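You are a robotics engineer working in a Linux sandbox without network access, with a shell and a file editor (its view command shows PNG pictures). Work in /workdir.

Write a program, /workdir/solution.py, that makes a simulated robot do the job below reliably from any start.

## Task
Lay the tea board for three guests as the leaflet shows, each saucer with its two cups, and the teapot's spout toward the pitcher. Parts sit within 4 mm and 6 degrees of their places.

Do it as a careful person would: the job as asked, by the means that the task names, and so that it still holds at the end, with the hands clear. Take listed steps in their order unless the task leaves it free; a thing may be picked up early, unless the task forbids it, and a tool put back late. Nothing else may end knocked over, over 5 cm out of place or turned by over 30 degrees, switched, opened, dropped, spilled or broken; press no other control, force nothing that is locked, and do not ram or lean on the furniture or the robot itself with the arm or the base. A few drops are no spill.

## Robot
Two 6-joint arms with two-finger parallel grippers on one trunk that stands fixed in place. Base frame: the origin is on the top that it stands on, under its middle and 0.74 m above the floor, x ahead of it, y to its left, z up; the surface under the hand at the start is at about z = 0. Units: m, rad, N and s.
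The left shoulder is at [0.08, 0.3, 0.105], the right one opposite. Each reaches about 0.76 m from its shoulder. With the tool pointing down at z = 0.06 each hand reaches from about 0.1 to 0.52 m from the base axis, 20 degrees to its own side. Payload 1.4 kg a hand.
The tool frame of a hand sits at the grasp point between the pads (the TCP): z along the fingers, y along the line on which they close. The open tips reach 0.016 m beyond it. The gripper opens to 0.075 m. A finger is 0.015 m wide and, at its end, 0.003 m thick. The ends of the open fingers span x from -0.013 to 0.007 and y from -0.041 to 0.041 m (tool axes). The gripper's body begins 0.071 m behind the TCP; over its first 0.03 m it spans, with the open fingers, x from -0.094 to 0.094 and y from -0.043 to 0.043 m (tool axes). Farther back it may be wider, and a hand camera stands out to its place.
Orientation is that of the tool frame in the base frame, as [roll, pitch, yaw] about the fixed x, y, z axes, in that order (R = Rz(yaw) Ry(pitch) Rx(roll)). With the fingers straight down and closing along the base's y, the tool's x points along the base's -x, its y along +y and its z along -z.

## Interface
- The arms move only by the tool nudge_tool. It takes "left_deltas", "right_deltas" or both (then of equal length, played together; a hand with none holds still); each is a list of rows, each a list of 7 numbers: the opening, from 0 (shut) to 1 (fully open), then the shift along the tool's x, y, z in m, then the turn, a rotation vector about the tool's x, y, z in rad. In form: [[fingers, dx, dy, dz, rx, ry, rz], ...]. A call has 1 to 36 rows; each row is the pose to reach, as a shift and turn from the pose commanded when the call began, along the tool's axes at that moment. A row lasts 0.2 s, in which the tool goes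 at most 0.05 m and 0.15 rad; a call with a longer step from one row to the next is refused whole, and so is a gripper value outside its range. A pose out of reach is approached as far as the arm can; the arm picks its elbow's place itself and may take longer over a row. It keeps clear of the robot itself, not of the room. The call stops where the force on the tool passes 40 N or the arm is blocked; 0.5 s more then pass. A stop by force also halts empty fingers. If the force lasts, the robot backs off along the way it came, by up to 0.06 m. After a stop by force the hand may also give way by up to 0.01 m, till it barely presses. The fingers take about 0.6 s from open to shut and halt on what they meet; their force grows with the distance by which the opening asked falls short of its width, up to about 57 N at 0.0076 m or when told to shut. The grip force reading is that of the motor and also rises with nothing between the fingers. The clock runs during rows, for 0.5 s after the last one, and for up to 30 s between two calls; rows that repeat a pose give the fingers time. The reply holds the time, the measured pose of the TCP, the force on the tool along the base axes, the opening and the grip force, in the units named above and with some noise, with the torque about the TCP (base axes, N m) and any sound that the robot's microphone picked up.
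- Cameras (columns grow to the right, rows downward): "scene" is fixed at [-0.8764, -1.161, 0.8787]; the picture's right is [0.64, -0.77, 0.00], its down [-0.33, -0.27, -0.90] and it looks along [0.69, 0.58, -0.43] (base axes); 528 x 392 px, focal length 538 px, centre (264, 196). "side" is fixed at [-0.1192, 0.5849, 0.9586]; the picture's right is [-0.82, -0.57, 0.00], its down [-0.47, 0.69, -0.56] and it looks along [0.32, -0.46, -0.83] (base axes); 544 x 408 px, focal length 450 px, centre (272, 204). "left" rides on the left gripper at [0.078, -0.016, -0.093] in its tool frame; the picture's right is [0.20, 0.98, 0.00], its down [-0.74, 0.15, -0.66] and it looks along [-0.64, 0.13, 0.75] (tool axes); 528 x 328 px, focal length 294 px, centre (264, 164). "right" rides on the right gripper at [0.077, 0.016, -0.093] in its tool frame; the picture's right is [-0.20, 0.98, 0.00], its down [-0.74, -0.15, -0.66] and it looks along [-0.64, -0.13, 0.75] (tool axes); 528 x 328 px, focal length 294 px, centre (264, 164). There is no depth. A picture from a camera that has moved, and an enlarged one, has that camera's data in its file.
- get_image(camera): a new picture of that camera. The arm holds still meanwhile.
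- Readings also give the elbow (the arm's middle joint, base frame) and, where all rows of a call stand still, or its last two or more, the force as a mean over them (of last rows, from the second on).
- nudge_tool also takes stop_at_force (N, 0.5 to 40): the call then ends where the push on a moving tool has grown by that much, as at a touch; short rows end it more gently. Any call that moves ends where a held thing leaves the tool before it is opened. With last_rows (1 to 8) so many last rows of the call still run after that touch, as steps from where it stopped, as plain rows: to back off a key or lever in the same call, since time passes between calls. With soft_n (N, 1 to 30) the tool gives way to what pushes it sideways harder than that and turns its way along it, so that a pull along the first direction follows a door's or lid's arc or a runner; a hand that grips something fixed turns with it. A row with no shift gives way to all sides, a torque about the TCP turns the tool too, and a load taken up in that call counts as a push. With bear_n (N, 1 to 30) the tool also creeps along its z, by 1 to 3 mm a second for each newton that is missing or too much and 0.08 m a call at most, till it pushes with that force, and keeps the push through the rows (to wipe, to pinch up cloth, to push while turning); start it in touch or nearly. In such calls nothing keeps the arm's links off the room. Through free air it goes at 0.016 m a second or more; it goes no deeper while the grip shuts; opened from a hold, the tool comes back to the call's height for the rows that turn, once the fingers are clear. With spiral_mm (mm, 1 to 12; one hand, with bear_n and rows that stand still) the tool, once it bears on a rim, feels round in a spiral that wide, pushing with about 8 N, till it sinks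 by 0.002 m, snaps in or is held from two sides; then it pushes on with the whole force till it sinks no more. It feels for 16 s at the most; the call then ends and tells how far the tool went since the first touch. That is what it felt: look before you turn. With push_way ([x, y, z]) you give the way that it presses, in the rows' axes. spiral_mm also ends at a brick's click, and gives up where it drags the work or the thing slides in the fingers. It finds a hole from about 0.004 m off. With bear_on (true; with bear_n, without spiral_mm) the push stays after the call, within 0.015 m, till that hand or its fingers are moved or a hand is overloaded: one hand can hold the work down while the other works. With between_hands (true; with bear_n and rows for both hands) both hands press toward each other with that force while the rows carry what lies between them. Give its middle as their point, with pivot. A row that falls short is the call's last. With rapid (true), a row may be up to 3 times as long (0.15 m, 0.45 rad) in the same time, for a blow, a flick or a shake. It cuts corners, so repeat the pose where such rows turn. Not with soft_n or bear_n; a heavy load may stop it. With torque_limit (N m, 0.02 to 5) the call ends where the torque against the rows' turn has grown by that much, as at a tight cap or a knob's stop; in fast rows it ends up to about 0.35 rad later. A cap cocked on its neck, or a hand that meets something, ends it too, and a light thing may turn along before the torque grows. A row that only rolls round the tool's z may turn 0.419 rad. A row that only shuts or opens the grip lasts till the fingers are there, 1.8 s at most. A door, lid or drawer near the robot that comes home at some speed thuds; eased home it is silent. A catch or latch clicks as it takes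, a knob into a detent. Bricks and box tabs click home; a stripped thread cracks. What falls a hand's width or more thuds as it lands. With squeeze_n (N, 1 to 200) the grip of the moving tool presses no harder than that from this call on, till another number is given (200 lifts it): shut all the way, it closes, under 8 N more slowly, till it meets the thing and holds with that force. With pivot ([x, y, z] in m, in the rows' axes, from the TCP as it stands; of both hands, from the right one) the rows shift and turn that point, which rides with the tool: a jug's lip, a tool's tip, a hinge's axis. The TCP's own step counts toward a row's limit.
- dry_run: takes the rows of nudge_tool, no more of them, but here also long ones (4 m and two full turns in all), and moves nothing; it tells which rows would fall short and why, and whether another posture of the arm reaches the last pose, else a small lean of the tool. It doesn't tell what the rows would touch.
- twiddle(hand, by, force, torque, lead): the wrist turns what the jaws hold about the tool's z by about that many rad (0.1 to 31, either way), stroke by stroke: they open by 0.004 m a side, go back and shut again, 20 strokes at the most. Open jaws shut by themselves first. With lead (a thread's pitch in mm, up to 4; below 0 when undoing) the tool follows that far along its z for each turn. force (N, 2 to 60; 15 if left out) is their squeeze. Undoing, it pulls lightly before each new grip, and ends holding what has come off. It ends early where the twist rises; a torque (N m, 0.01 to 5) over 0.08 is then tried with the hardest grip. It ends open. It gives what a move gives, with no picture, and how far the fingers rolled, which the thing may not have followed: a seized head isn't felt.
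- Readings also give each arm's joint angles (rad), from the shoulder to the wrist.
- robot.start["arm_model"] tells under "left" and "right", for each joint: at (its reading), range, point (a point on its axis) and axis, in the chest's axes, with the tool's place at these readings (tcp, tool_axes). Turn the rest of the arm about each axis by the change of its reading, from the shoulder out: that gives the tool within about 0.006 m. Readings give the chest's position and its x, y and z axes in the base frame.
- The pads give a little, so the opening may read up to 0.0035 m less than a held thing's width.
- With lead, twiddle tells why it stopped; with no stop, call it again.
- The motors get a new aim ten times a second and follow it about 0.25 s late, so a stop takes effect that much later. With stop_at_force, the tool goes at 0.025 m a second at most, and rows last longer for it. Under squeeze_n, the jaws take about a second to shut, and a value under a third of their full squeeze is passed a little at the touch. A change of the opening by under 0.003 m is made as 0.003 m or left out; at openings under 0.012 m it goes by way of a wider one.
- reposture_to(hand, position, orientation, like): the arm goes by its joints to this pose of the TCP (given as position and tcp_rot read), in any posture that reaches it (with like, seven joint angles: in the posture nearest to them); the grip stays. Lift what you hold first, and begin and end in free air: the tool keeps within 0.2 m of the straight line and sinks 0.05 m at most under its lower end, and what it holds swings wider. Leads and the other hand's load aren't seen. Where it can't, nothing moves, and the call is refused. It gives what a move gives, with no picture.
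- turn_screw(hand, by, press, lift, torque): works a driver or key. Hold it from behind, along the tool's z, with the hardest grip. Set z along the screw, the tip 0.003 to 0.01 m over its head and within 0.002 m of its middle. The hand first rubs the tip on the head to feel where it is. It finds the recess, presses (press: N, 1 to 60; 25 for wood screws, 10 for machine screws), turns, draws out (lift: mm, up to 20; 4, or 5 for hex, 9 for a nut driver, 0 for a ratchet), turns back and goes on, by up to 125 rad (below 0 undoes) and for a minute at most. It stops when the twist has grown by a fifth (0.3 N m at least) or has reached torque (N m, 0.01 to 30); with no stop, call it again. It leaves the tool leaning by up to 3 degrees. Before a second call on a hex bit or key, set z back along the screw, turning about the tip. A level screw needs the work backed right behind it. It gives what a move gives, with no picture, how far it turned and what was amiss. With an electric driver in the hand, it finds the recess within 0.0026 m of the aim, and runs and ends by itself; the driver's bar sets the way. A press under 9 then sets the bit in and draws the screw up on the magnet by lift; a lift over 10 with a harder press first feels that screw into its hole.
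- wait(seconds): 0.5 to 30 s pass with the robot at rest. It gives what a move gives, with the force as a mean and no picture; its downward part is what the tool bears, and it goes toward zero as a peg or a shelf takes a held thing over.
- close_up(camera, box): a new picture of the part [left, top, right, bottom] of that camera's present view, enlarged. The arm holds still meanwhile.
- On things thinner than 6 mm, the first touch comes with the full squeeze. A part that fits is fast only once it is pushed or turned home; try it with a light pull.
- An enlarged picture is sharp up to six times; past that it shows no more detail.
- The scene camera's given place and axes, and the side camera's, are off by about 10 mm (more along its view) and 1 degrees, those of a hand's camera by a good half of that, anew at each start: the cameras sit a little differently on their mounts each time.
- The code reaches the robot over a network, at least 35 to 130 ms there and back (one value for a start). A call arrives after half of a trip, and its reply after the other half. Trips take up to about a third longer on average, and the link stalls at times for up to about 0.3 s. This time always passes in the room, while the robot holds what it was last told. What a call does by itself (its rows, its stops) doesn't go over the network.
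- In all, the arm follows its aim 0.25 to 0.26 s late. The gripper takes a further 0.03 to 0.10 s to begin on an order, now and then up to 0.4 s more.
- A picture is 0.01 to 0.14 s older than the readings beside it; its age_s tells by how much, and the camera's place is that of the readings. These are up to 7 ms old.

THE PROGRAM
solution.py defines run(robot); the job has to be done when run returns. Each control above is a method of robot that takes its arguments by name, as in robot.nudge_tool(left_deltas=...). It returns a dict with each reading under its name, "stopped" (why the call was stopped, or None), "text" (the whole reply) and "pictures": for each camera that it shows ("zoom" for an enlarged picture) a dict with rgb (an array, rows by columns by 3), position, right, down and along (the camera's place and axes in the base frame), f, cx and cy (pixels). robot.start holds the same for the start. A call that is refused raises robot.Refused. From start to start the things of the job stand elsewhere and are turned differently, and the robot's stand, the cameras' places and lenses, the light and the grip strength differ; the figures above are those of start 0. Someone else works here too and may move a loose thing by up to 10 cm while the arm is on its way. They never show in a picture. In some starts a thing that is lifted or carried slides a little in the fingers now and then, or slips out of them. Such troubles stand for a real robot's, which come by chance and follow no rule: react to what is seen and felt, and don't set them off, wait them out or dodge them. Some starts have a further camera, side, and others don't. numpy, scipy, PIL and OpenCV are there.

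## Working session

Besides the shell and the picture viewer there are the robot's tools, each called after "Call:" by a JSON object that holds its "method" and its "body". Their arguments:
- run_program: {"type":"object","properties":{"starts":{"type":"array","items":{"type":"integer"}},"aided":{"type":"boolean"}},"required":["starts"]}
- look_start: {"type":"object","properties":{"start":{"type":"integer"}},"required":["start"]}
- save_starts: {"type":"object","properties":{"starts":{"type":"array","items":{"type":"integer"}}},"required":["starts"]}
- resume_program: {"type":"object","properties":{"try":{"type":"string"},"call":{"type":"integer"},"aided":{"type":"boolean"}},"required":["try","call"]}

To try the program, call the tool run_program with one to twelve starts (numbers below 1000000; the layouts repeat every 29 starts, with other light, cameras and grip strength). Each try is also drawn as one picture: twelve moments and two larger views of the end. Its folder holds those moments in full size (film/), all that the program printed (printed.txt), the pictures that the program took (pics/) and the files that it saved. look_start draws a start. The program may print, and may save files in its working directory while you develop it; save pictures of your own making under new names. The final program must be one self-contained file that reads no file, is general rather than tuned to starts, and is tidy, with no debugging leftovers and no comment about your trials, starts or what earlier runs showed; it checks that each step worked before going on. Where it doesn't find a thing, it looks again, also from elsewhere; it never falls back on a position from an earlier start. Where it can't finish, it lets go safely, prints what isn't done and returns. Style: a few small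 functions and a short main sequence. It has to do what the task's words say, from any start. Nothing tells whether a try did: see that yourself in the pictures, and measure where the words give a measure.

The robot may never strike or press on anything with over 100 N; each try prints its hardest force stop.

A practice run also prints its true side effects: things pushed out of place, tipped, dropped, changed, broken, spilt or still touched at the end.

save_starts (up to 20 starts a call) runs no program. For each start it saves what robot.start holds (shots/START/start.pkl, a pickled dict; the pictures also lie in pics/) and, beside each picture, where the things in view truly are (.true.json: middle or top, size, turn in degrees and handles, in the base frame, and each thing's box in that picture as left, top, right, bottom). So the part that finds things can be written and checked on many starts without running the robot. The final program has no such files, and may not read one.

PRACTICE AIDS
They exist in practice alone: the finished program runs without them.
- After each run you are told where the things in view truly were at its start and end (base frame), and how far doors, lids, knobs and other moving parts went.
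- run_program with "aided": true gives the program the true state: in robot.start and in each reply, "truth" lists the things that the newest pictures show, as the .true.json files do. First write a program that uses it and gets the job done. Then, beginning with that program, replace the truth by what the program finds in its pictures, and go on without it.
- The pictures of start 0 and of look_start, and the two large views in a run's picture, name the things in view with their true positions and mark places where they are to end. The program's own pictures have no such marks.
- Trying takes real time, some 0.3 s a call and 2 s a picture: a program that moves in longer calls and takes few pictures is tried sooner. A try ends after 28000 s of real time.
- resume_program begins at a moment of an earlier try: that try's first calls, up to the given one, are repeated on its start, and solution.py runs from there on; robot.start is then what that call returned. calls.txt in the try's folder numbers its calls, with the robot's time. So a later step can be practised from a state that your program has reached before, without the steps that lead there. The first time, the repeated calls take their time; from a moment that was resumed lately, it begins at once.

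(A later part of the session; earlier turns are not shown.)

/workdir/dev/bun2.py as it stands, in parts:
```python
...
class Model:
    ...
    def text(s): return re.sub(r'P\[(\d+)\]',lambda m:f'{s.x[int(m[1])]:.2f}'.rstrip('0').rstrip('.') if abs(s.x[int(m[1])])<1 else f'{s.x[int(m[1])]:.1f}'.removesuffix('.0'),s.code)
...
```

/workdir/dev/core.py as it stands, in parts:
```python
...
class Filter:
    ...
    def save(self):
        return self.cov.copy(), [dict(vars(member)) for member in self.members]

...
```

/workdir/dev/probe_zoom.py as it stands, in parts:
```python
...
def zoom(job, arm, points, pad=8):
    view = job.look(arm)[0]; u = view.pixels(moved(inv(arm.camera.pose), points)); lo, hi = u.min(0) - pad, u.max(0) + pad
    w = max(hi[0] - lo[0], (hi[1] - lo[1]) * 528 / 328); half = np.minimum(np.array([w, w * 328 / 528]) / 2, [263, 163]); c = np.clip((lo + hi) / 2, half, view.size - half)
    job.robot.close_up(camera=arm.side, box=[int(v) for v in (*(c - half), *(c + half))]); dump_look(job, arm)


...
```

View /workdir/dev/a.png

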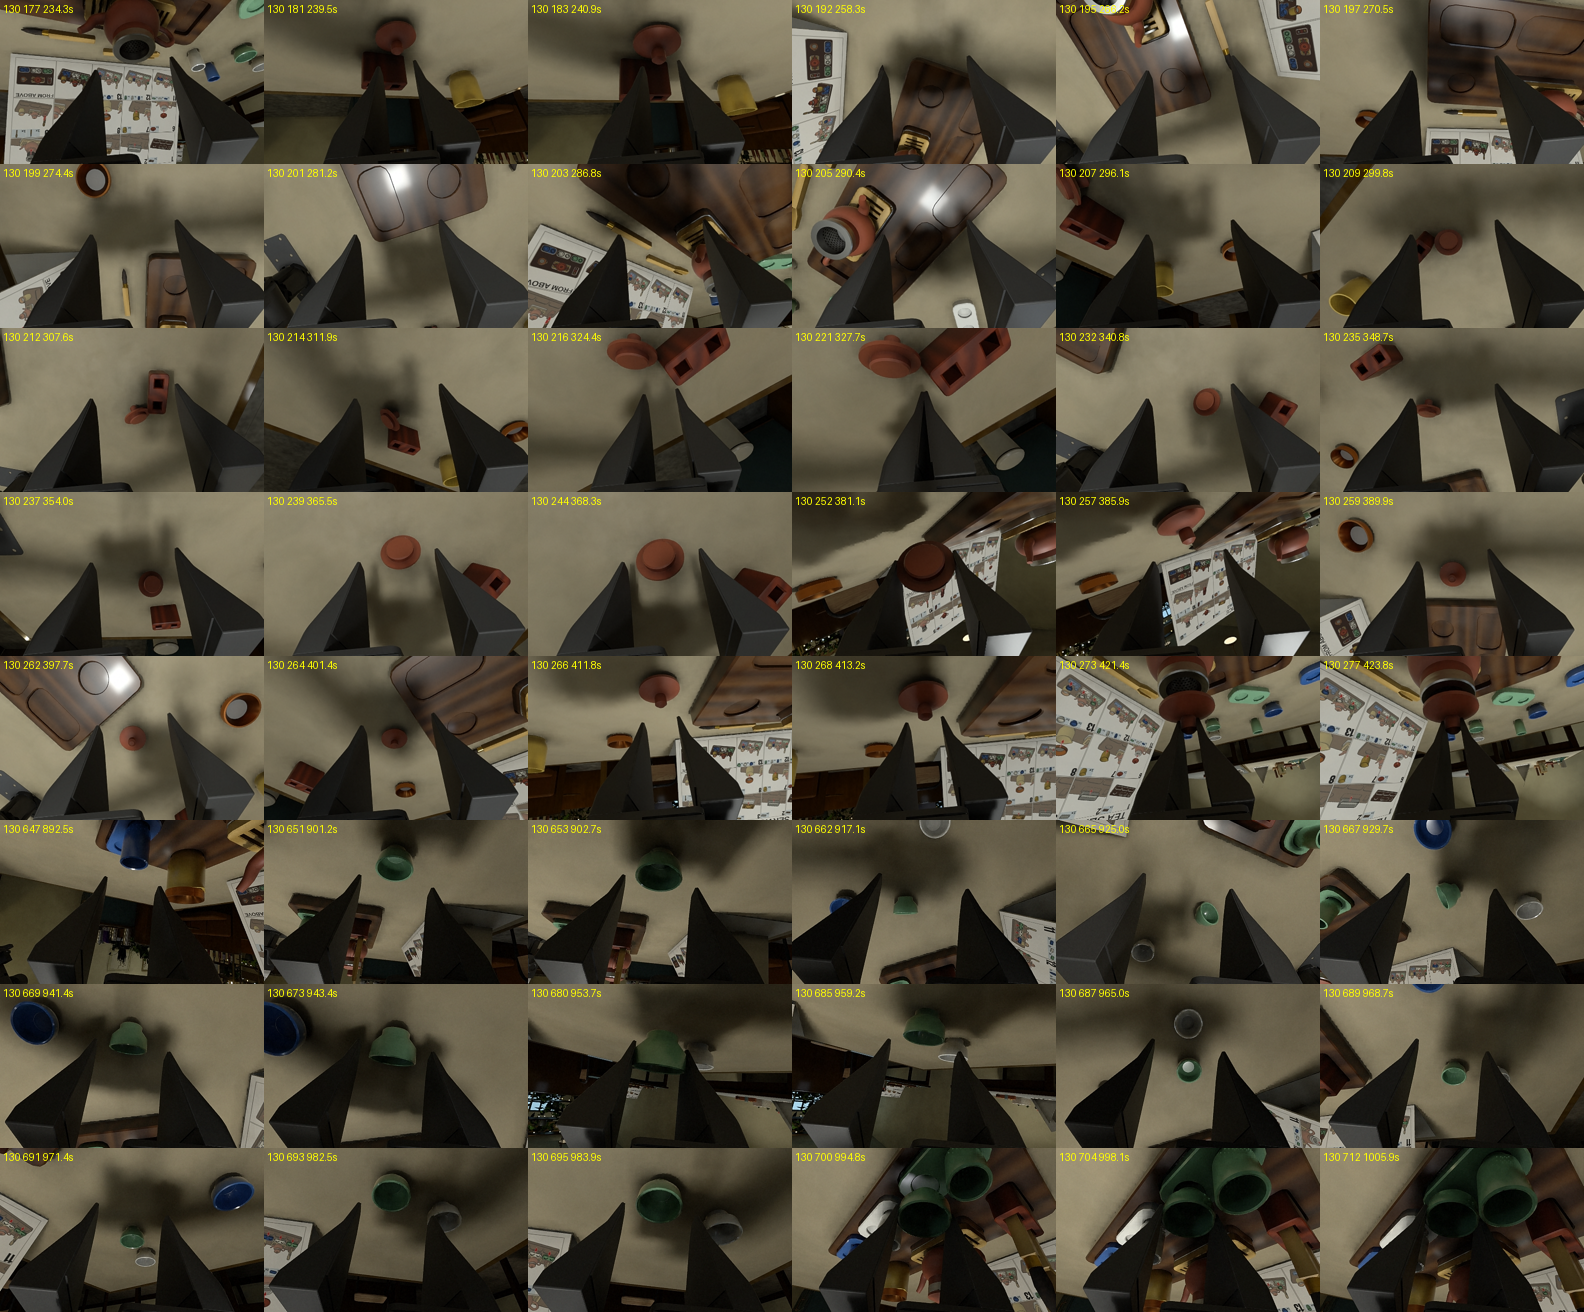

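View /workdir/dev/b.png

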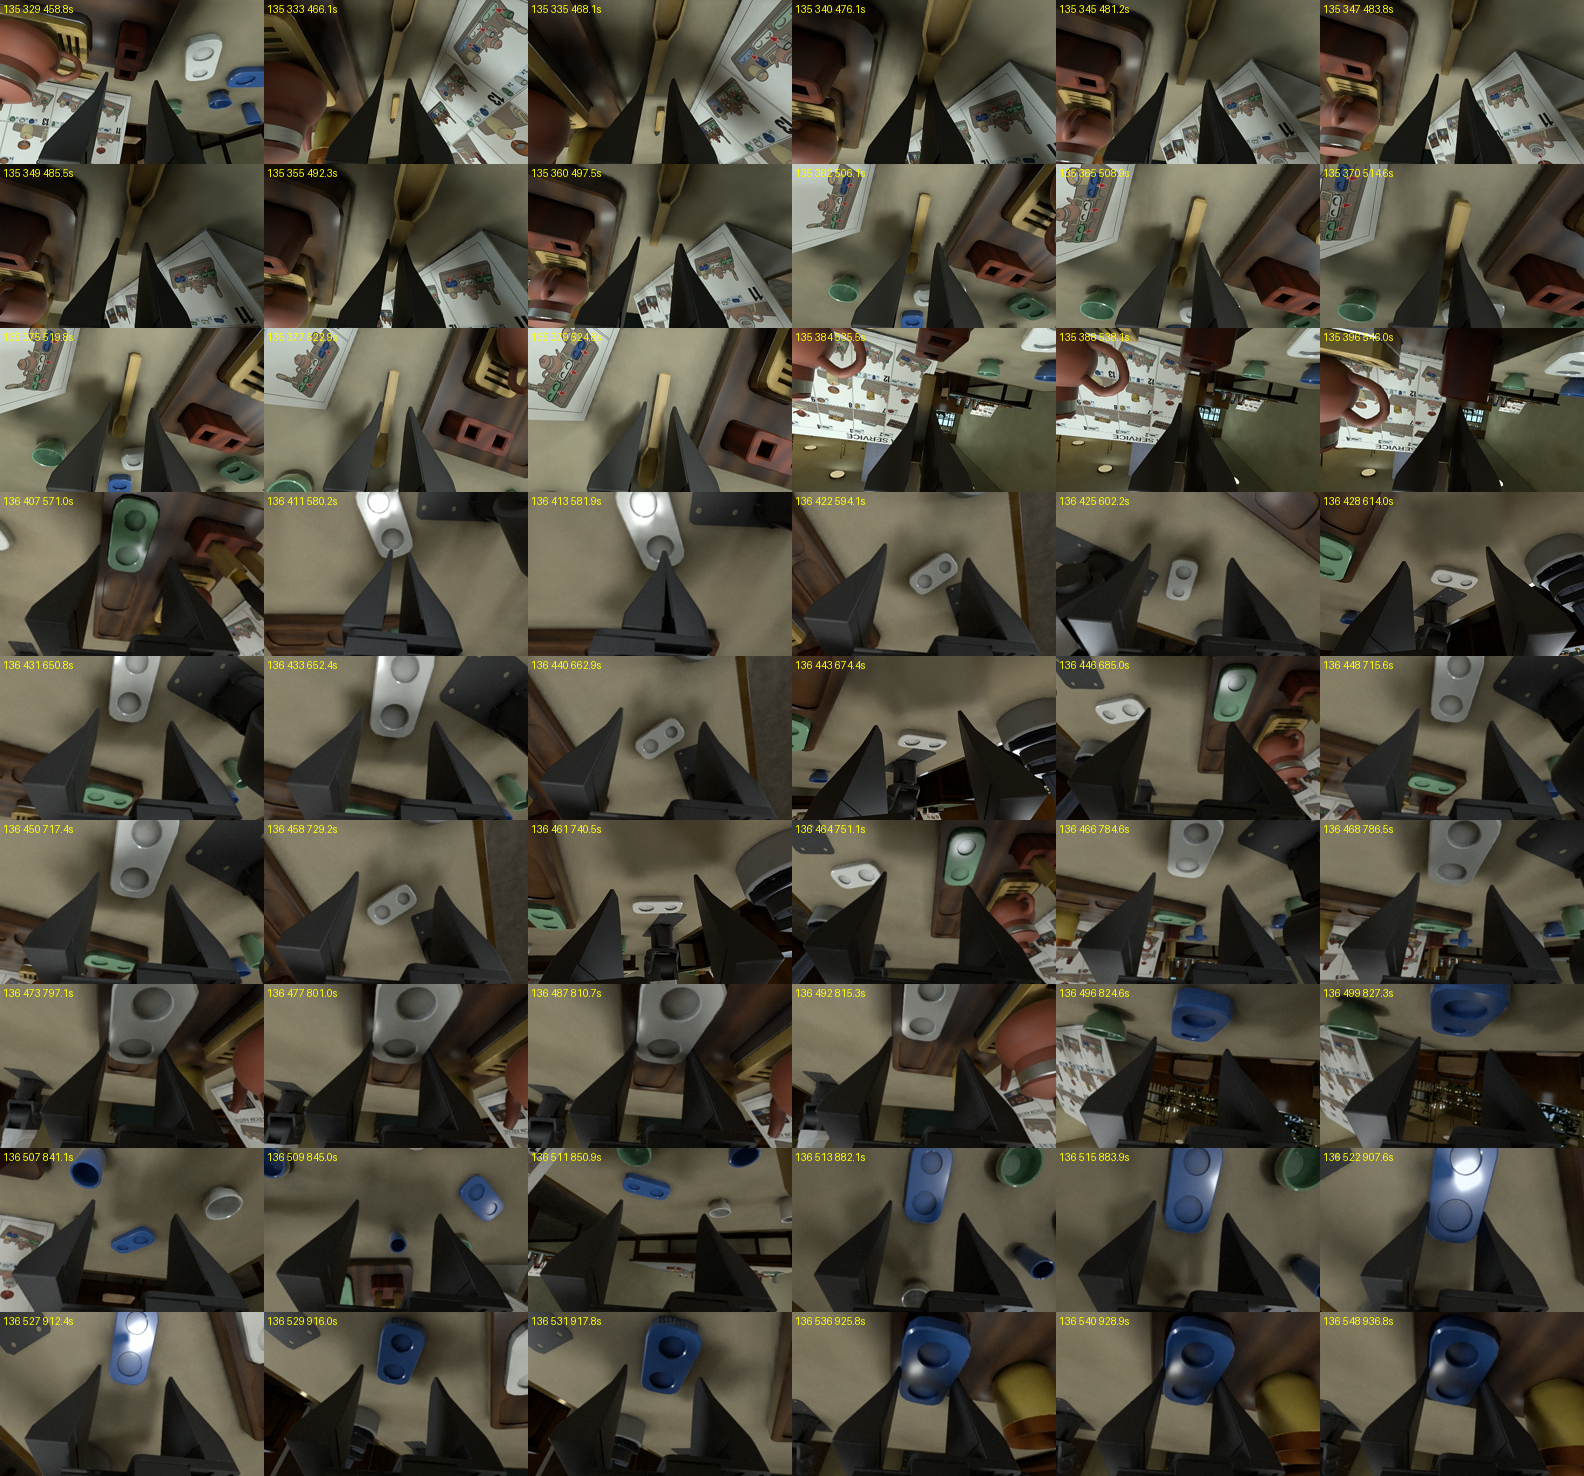

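View /workdir/dev/c.png

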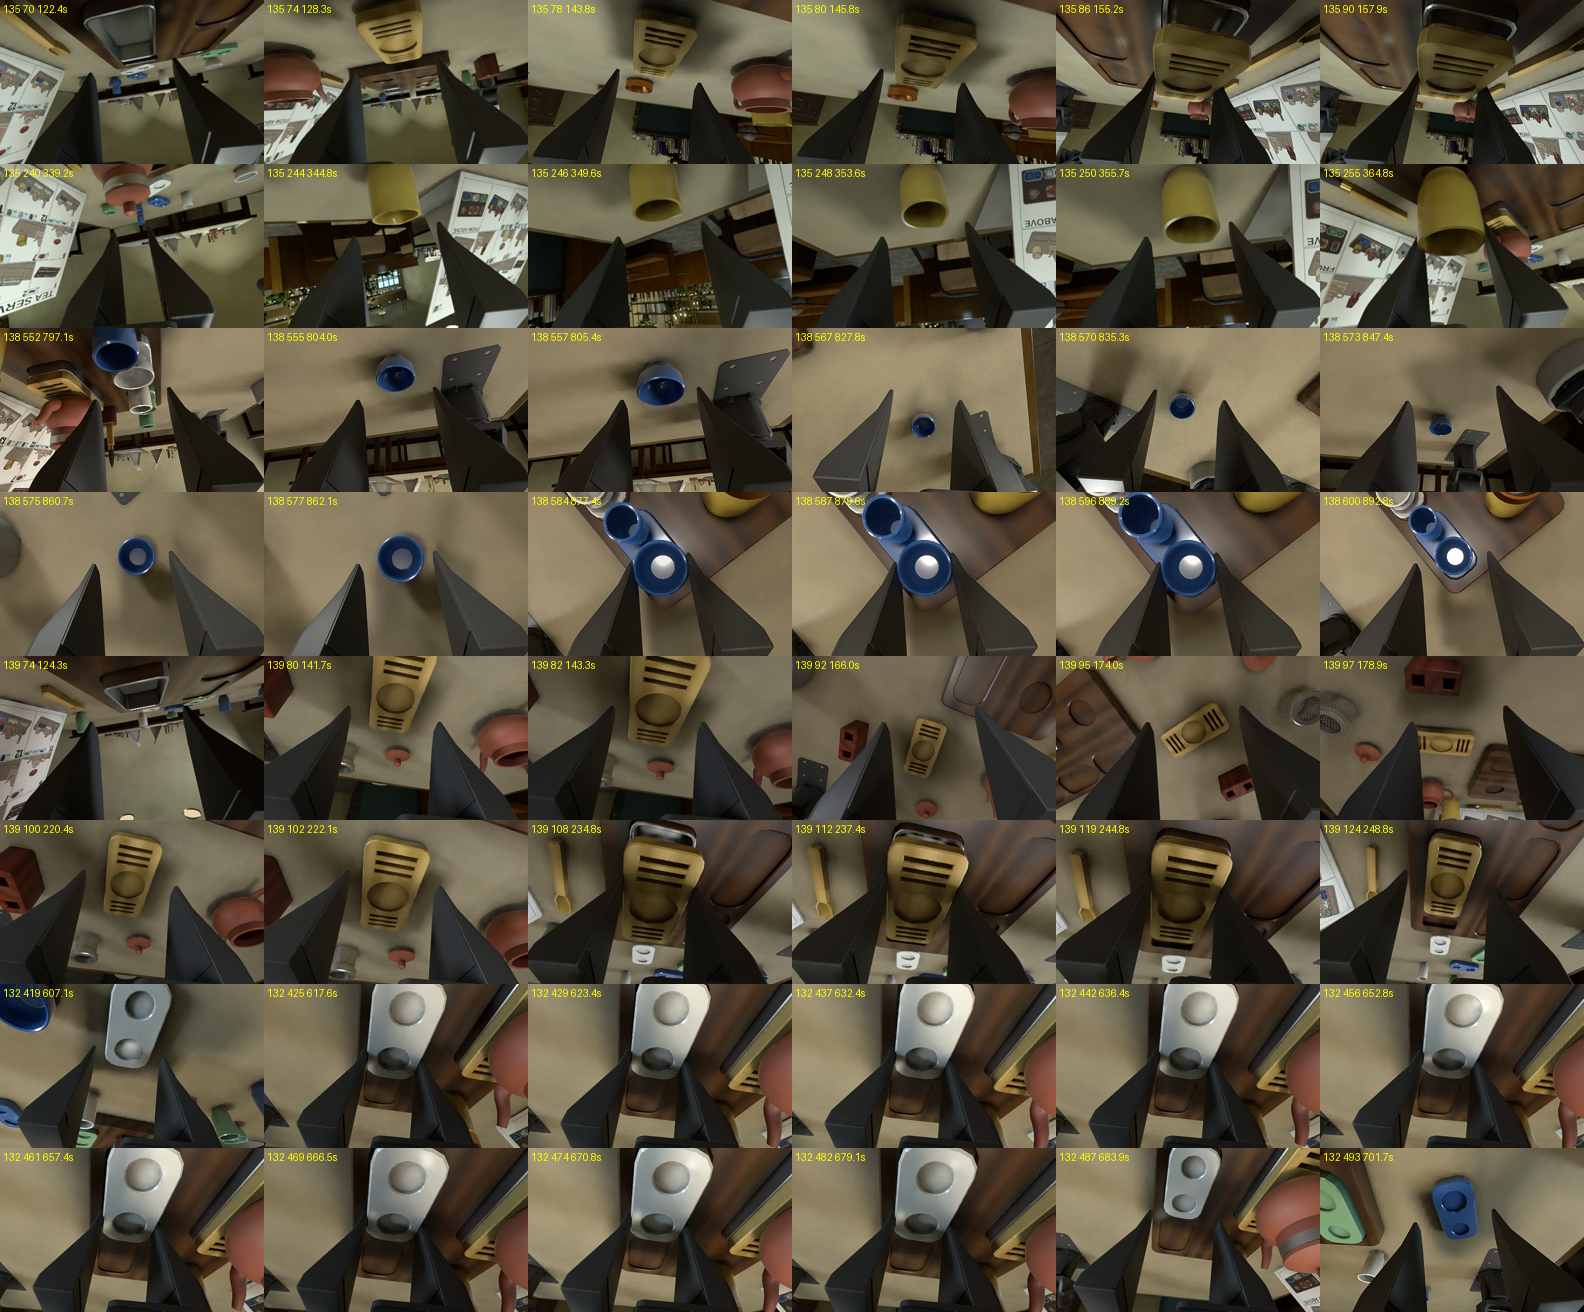

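```bash
cd /workdir/runs; p(){ echo "$1: $(awk -v a=$2 -v b=$3 '$1>=a&&$1<=b{printf "%s:%.1f%s ",$1,$2-t,($4=="nudge_tool"?"":"("$4")")} {t=$2}' 043_start$1/calls.txt)"; }; p 130 183 192; p 130 653 662; p 136 433 440; p 136 450 458; p 136 468 473; p 136 499 507; p 138 557 567; p 138 577 584; p 139 82 92; p 139 102 108
cd /workdir/dev; python - <<'E'
import glob,os
from PIL import Image,ImageDraw
runs=sorted(glob.glob('/workdir/runs/043_start1*')); S=Image.new('RGB',(400*4,300*5))
for k,r in enumerate(runs):
    F=sorted(glob.glob(r+'/pics/*zoom.png'),key=lambda f:int(os.path.basename(f).split('_')[0]))
    P=[F[-1]]+([F[-3]] if '138' not in r else [F[-2]])
    for j,f in enumerate(P):
        im=Image.open(f).convert('RGB'); im.thumbnail((400,300)); ImageDraw.Draw(im).text((3,3),r[-3:],fill='yellow'); n=2*k+j; S.paste(im,(400*(n%4),300*(n//4)))
S.save('a.png')
E
```

```text
130: 183:0.0(get_image) 184:1.5 185:1.1 186:2.2 187:0.9 188:4.4 189:1.4 190:1.5 191:4.3 192:0.1(get_image) 
130: 653:0.0(get_image) 654:1.6 655:0.7 656:2.0 657:0.9 658:4.1 659:1.3 660:1.4 661:2.3 662:0.1(get_image) 
136: 433:0.1(get_image) 434:1.6 435:1.6 436:1.6 437:1.6 438:1.6 439:2.4 440:0.1(get_image) 
136: 450:0.1(get_image) 451:1.6 452:1.5 453:1.1 454:2.0 455:1.6 456:1.5 457:2.4 458:0.1(get_image) 
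136: 468:0.1(get_image) 469:1.6 470:1.6 471:1.0 472:6.3 473:0.1(get_image) 
136: 499:0.1(get_image) 500:1.6 501:1.6 502:1.1 503:4.0 504:1.4 505:1.4 506:2.6 507:0.1(get_image) 
138: 557:0.1(get_image) 558:1.4 559:1.8 560:1.0 561:3.1 562:1.4 563:1.4 564:6.8 565:0.7 566:4.7 567:0.1(get_image) 
138: 577:0.1(get_image) 578:1.4 579:0.9 580:0.8 581:2.0 582:1.0 583:9.2 584:0.0(get_image) 
139: 82:0.1(get_image) 83:1.5 84:0.8 85:1.5 86:1.0 87:3.2 88:1.6 89:1.5 90:6.1 91:5.5 92:0.0(get_image) 
139: 102:0.0(get_image) 103:1.5 104:1.6 105:1.0 106:7.8 107:0.7 108:0.1(get_image) 
```

View /workdir/dev/a.png

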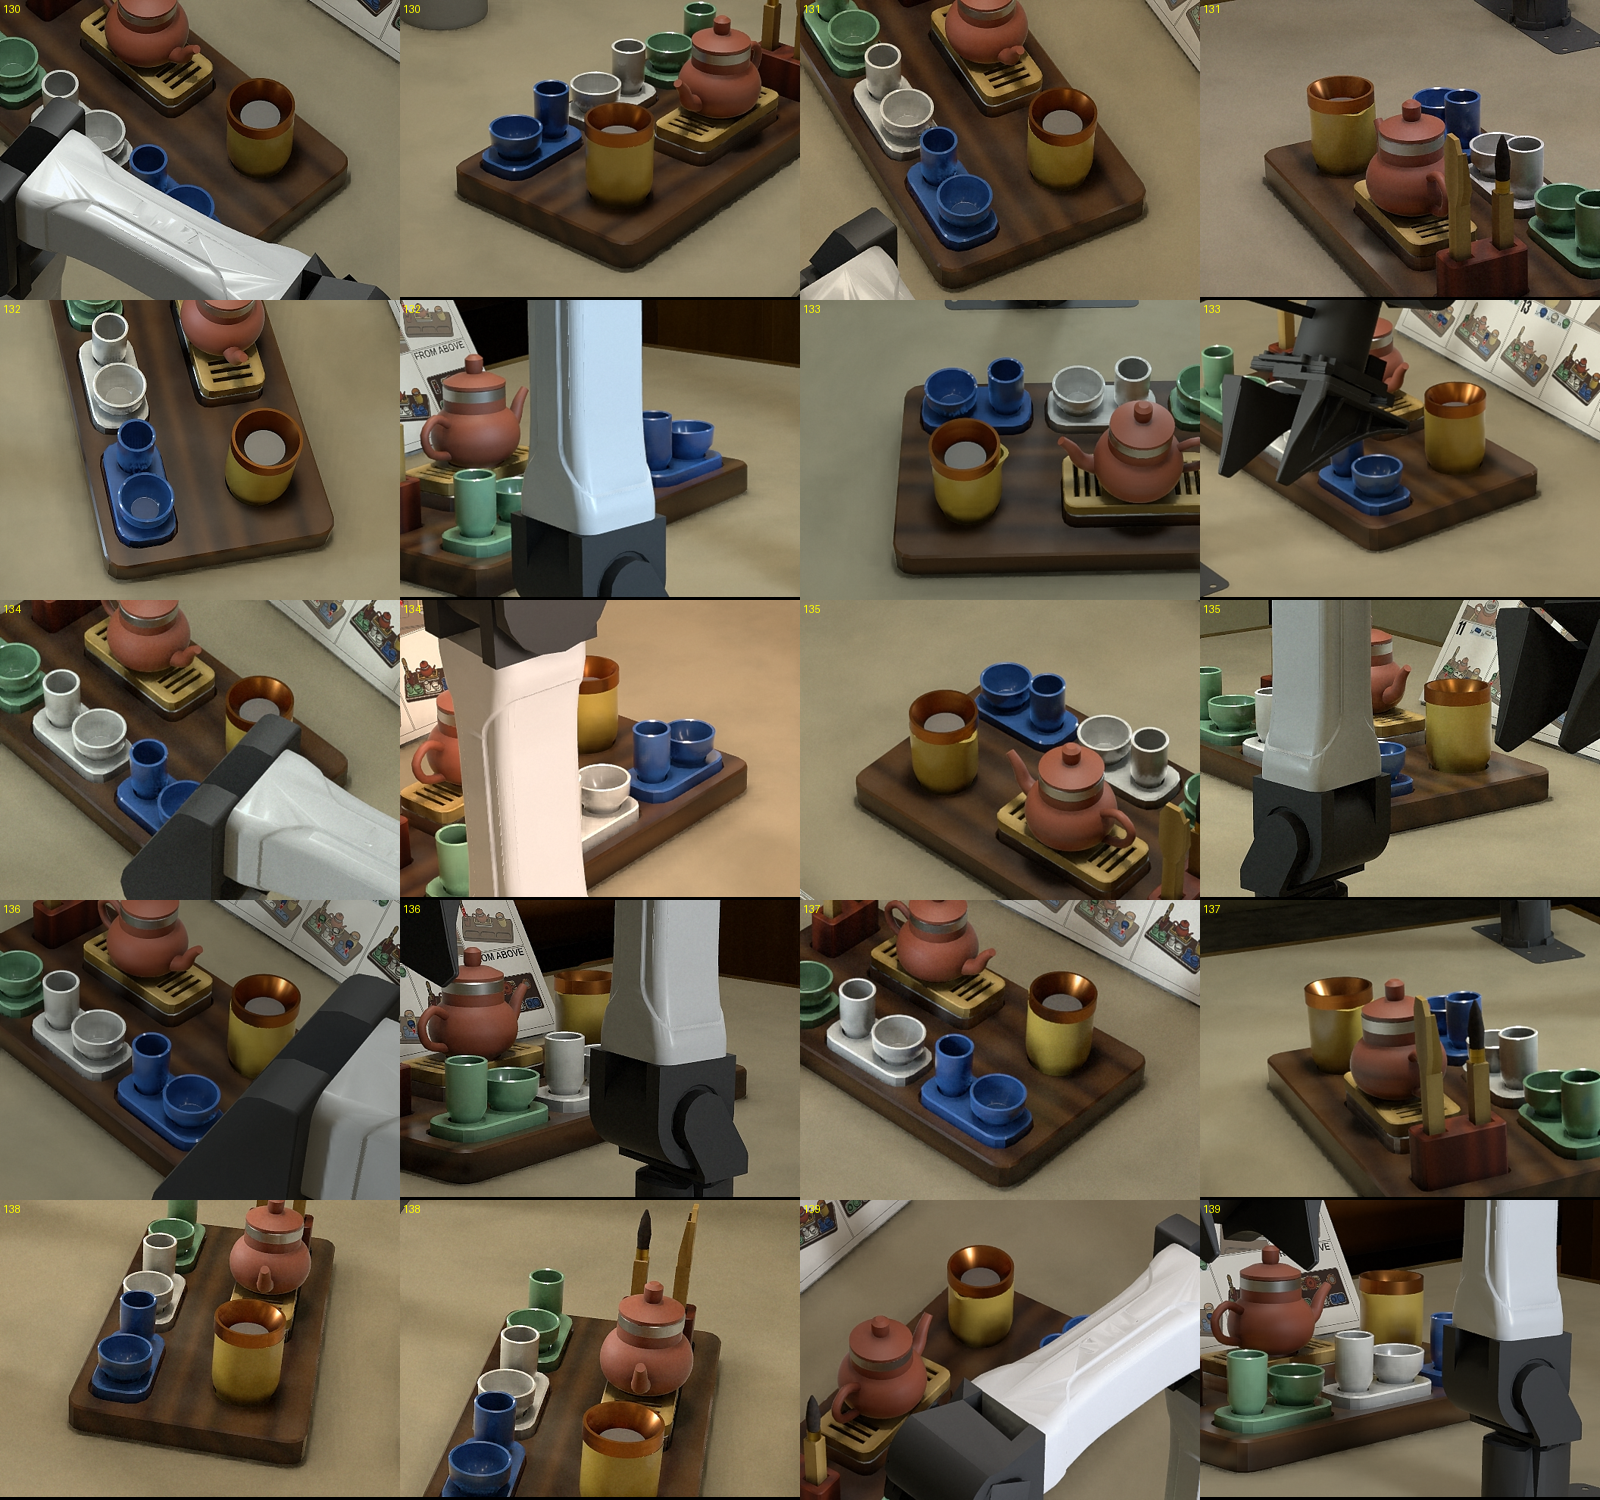

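```bash
cd /workdir; sed -n 1,75p solution.py; grep -n "#" solution.py | cut -c1-170 | head -70; python -m pyflakes solution.py 2>&1 | head; awk 'length>120' solution.py | wc -l; grep -n -i "start\b\|trial\|run \|debug\|earlier" solution.py | cut -c1-150 | head -40
```

```text
"""Lays the tea board for three guests, as the leaflet shows.

The hand cameras find every part by its colour and fit a model of its edges.
One Kalman filter holds the parts' poses and the errors of both arms, so each
picture also calibrates the arm that took it.
"""
from contextlib import suppress
from dataclasses import dataclass, replace
from functools import cached_property
from itertools import islice, product

import cv2
import numpy as np
from scipy import ndimage
from scipy.sparse.csgraph import dijkstra
from scipy.spatial import ConvexHull
from scipy.spatial.transform import Rotation

MM = 0.001
DEG = np.pi / 180
X_AXIS, Y_AXIS, Z_AXIS = range(3)


class Failed(Exception):
    """A step did not work."""


class Missing(Failed):
    """A thing is nowhere to be seen."""


def best_of(options):
    """The option that begins with the highest merit."""
    return max(options, key=lambda option: option[0])


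# ---------------------------------------------------------------- poses

def unit(v):
    return v / np.maximum(np.linalg.norm(v, axis=-1, keepdims=True), 1e-12)


def shift(x=0.0, y=0.0, z=0.0):
    T = np.tile(np.eye(4), np.broadcast(x, y, z).shape + (1, 1))
    T[..., 0, 3], T[..., 1, 3], T[..., 2, 3] = x, y, z
    return T


def spin(axis, angle):
    T = np.tile(np.eye(4), np.shape(angle) + (1, 1))
    i, j = (axis + 1) % 3, (axis + 2) % 3
    T[..., i, i] = T[..., j, j] = np.cos(angle)
    T[..., j, i], T[..., i, j] = np.sin(angle), -np.sin(angle)
    return T


def flat(x, y, z=0.0, yaw=0.0):
    return shift(x, y, z) @ spin(Z_AXIS, yaw)


def frame(position, axes):
    T = shift(*position)
    T[:3, :3] = axes
    return T


def pose_of(step):
    """The pose given by a shift and a rotation vector."""
    return frame(step[:3], Rotation.from_rotvec(step[3:]).as_matrix())


def step_of(T):
    return np.r_[T[:3, 3], Rotation.from_matrix(T[:3, :3]).as_rotvec()]


37:# ---------------------------------------------------------------- poses
104:# ---------------------------------------------------------------- shapes (sizes given in mm)
397:# The robot keeps these balls round its hand (x, y, z, radius) off its trunk and its upper arm.
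406:# ---------------------------------------------------------------- kinematics
448:# ---------------------------------------------------------------- pictures
633:# ---------------------------------------------------------------- estimates
764:# ---------------------------------------------------------------- the things
769:    width: float = 0      # between the fingers
770:    depth: float = 0      # how far it sinks into its seat
771:    holds: tuple = ()     # where the fingertips take it as it rests, best first: (along its length, height)
772:    lean: float = 0       # by how many degrees the fingers may be out of level as they take it
773:    sides: int = 24       # from how many sides it can be taken
774:    ways: int = 1         # in how many turns it looks and fits alike; 0 for any
775:    faces: int = 1        # how many turns can be mistaken for one another
776:    drop: float = 0       # how far above its seat it is let go
777:    stick: float = 0      # for what rests lying: how far its middle is from its foot
778:    hollows: tuple = ()   # where fingertips can drag it: (along its length, height)
779:    waist: tuple = ()     # where else it can be taken when it has toppled: (width, height)
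780:    squeeze: float = 20   # how hard it is held (N)
1037:# ---------------------------------------------------------------- seeing
1476:# ---------------------------------------------------------------- the arms
1642:# ---------------------------------------------------------------- planning
1991:# ---------------------------------------------------------------- the job
python3.13: No module named pyflakes
0
189:        for start, step in zip(self.path, np.diff(self.path, axis=0)):
190:            x, z = X[..., 0] - start[0], X[..., 2] - start[1]
193:            gaps.append(axis - start[2] - t * step[2])
749:        self.first = robot.start["pictures"][name]
1216:        start, (same, *others) = self.filter.save(), thing.kind.turns
1224:        trials = [*product([same], (2.5, 6), leaders)] * doubtful + [(turn, 5, telling[0]) for turn in others] * anew
1225:        for turn, shifts, first in trials:
1226:            self.filter.load(start)
1241:        self.filter.load(state if seen else start)
1303:        """Poses in which a thing may lie at a point; for a stick, those that run through most of its colour."""
1378:        start = self.filter.save()
1383:        options = [(35, start), (favour * self.credit(views, thing) if thing.known else 0, self.filter.save())]
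1384:        self.filter.load(start)
1386:            self.filter.load(start)
1391:                self.filter.load(start)
1413:        start = self.filter.save()
1426:            self.filter.load(start)
1509:        self.read(robot.start)
1593:        for start, end in zip((self.q, *postures), postures):
1594:            way = self.base @ forward(np.linspace(start, end, 400))[:, 6]
1937:    at_start = {arm: effort(arm, thing.pose @ presses, 0, 0.02, relief) for arm in arms}
1945:            some = np.argsort(at_start[arm])[:20]
1946:            costs = np.max([at_start[arm][some], *effort(arm, way[[2, 4], None] @ presses[some], 0, 0.02, relief)], 0)
2059:        for name in sorted(self.robot.start["pictures"].keys() & {"scene", "side"}):
2080:            point, sides, reach, earlier = aims.pop(0)
2081:            views = [*self.views_of(point * [1, 1, 0], sides), *earlier][:sides]
2088:            if (near or earlier) and not thing.known:
```

```bash
cd /workdir/dev; cat src/p7_arm.py
```

```text
# ---------------------------------------------------------------- the arms

ROW = np.array([0.04, 0.13])
HELD_UP = 2.3 * MM
CIRCLE = np.array([(np.cos(t), np.sin(t), np.sin(2 * t)) for t in np.arange(9) * np.pi / 4]
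                  + [(-0.4, 0, 0), (0, 0, 0)])


def length(step):
    """A step's length in rows at full speed."""
    return np.max(np.linalg.norm(step.reshape(2, 3), axis=1) / ROW)


def standoff(hand, share=1.0):
    """Where the open hand waits and looks before it comes to a pose, and where it goes from there."""
    return shift(z=0.02 * share) @ hand @ shift(0.015 * share, 0, -0.04 * share)


def eased(rows):
    """The shares of a way that is gone in about so many rows, with half steps at both ends."""
    count = int(np.ceil(rows))
    return np.r_[(np.arange(count) + 0.5) / count, 1] if rows > 0.15 else np.ones(1)


class Arm:
    """One arm: what is known of its errors, and how it moves."""

    def __init__(self, robot, filter, side):
        self.robot, self.side, self.sign = robot, side, 1 if side == "left" else -1
        self.base = shift(0.06, 0.3 * self.sign)
        self.foot = Frame(filter, self.base, spread(7 * MM, 0.5 * DEG))
        self.chain = Chain(filter, self.foot)
        self.hand = Frame(filter, np.eye(4), spread(0.5 * MM, 0.15 * DEG), self.chain)
        self.read(robot.start)
        self.camera = Camera(filter, robot, side, spread(4 * MM, 0.5 * DEG), self.hand, self.reading)
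        self.fingers = {k: Frame(filter, shift(y=k * self.gap / 2), spread(0.3 * MM, 0.003), self.hand)
                        for k in FINGERS}
        self.opening, self.load, self.held_gap, self.tried = 0.0, None, 0.0, []

    def read(self, reply):
        axes = Rotation.from_euler("xyz", reply[self.side + "_tcp_rot"]).as_matrix()
        self.gap, self.force = reply[self.side + "_finger_gap"], np.linalg.norm(reply[self.side + "_ft_force"])
        self.stand_at(frame(reply[self.side + "_position"], axes))

    def stand_at(self, reading):
        self.reading, self.q = reading, inverse(inv(self.base) @ reading)
        self.assume(self.q)

    def assume(self, q):
        """Moves the model to a posture. The hand's unexplained error fades with the distance."""
        if q is not self.chain.q:
            keep, hand = 0.9 * np.exp(-np.linalg.norm(q - self.chain.q) / 0.6), self.hand
            hand.filter.replace(hand.span, keep * np.eye(len(hand.filter.cov))[hand.span])
            hand.filter.cov[hand.span, hand.span] += (1 - keep ** 2) * np.diag(hand.sigma ** 2)
            hand.local = pose_of(keep * step_of(hand.local))
            self.chain.set(q)

    @property
    def pose(self):
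        self.assume(self.q)
        return self.hand.pose

    def joints(self, hands):
        """The readings at which the hand truly has these poses."""
        q = inverse(inv(self.foot.pose) @ hands @ inv(self.hand.local))
        return q - self.chain.slack(q - self.chain.slack(q))

    def links(self, q):
        """Where the links and the hand truly are at these readings."""
        return self.foot.pose @ forward(q + self.chain.slack(q))

    def body(self, gap):
        """Points all over the hand, in its frame."""
        return np.vstack([finger_points(gap), HAND_BODY, moved(self.camera.local, CAMERA_BODY)])

    def headroom(self, q):
        """How much nearer the robot lets the hand come to its own body, at these readings."""
        links = self.base @ forward(q)
        balls = moved(links[..., 6, :, :], HAND_BALLS[:, :3] * [1, self.sign, 1])
        gaps = np.minimum(TRUNK.distance(balls), UPPER_ARM_BODY.distance(moved(inv(links[..., 1, :, :]), balls)))
        return (gaps - HAND_BALLS[:, 3]).min(-1)

    def cloud(self, q, body):
        """Points all over the forearm and the hand's body in the room, at these readings."""
        links = self.links(q)
        return np.concatenate([moved(links[..., 2, :, :], FOREARM_BODY), moved(links[..., 6, :, :], body)], -2)

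    def screens(self, gap):
        """The parts of the arm that may hide things: (shape, pose)."""
        hand, links = self.hand.pose, self.foot.pose @ self.chain.links
        fingers = [(shape, hand @ shift(y=side * gap / 2)) for side, shape in FINGER_SCREENS.items()]
        return fingers + [(PALM, hand)] + [(shape, links[k]) for k, shape in LINK_SCREENS.items()]

    def look(self):
        """A new picture; its camera's place also tells where the hand has come to rest."""
        picture = self.robot.get_image(camera=self.side)["pictures"][self.side]
        self.stand_at(camera_pose(picture) @ inv(self.camera.nominal))
        return View(self.camera, picture, [self])

    def play(self, steps, **options):
        """Plays steps from where the hand is."""
        lead = np.linspace(0, steps[0], int(length(steps[0])) + 2)[1:-1]
        rows = [[self.opening, *step] for step in (*lead, *steps)]
        try:
            reply = self.robot.nudge_tool(**{self.side + "_deltas": rows}, **options)
        except self.robot.Refused as refusal:
            raise Failed(f"a move was refused: {refusal}")
        self.read(reply)
        note("play", self, steps, options, reply)
        if self.load and (self.gap < self.held_gap - 7 * MM or "left the tool" in str(reply["stopped"])):
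            self.load.lose()
            self.load = None
            raise Failed("it slipped out of the fingers")
        return reply["stopped"]

    def follow(self, *postures):
        """Goes from posture to posture by the joints."""
        poses = []
        for start, end in zip((self.q, *postures), postures):
            way = self.base @ forward(np.linspace(start, end, 400))[:, 6]
            rows = np.cumsum([length(step_of(step)) for step in inv(way[:-1]) @ way[1:]])
            poses += list(way[1:][np.searchsorted(rows, rows[-1] * eased(rows[-1]))])
        for k in range(0, len(poses), 30):
            if self.play([step_of(inv(self.reading) @ pose) for pose in poses[k:k + 30]]):
                raise Failed("the arm was stopped on its way")

    def glide(self, hand, pace=0.5, **options):
        """Goes straight to a pose. True if nothing stopped it."""
        step = step_of(inv(self.pose) @ hand)
        return not self.play(eased(length(step) / pace)[:, None] * step, **options)

    def miss(self, hand, point):
        """How far a point of the hand is from where a pose would have it, along the room's axes."""
        back = shift(*-(hand @ point)[:3, 3])
        return step_of(back @ self.pose @ inv(back @ hand))

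    def creep(self, hand, point, tolerances, tries):
        """Corrects the pose until a point of the hand is where it should be, or the hand bears on something."""
        for _ in range(tries):
            if np.linalg.norm(self.miss(hand, point) / tolerances) > 1 and self.force < 22:
                self.glide(hand)

    def lower(self, hand, point, wriggle=False):
        """Goes down to a pose, in growing circles while it is held up. True if a point of the hand gets there."""
        self.glide(hand, 0.2)
        aim, pivot = hand, shift(*(hand @ point)[:3, 3])
        for radius in (2.2 * MM, 3.5 * MM, 5 * MM)[:2 + wriggle]:
            miss = self.miss(hand, point)
            if miss[2] > HELD_UP or wriggle:
                x, y, turn = CIRCLE.T * radius
                centre = shift(*-miss[:2] / 2, -MM * (miss[2] > HELD_UP))
                circle = shift(x, y) @ centre @ pivot @ spin(Z_AXIS, turn / 0.12) @ inv(pivot) @ aim
                self.play([step_of(step) for step in inv(aim) @ circle])
                note("circle", self, radius, miss, self.miss(hand, point))
                aim, wriggle = circle[-1], False
        arrived = self.miss(hand, point)[2] < HELD_UP
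        if np.linalg.norm(self.miss(aim, point)[:3]) > HELD_UP:
            self.play([step_of(inv(aim) @ shift(z=1 * MM) @ self.pose)])
        return arrived

    def withdraw(self):
        self.glide(standoff(self.pose))

    def grip(self, gap, squeeze=20):
        self.opening = min(gap / FULL_GAP, 1.0)
        self.play(np.zeros((2, 6)), squeeze_n=squeeze)
```

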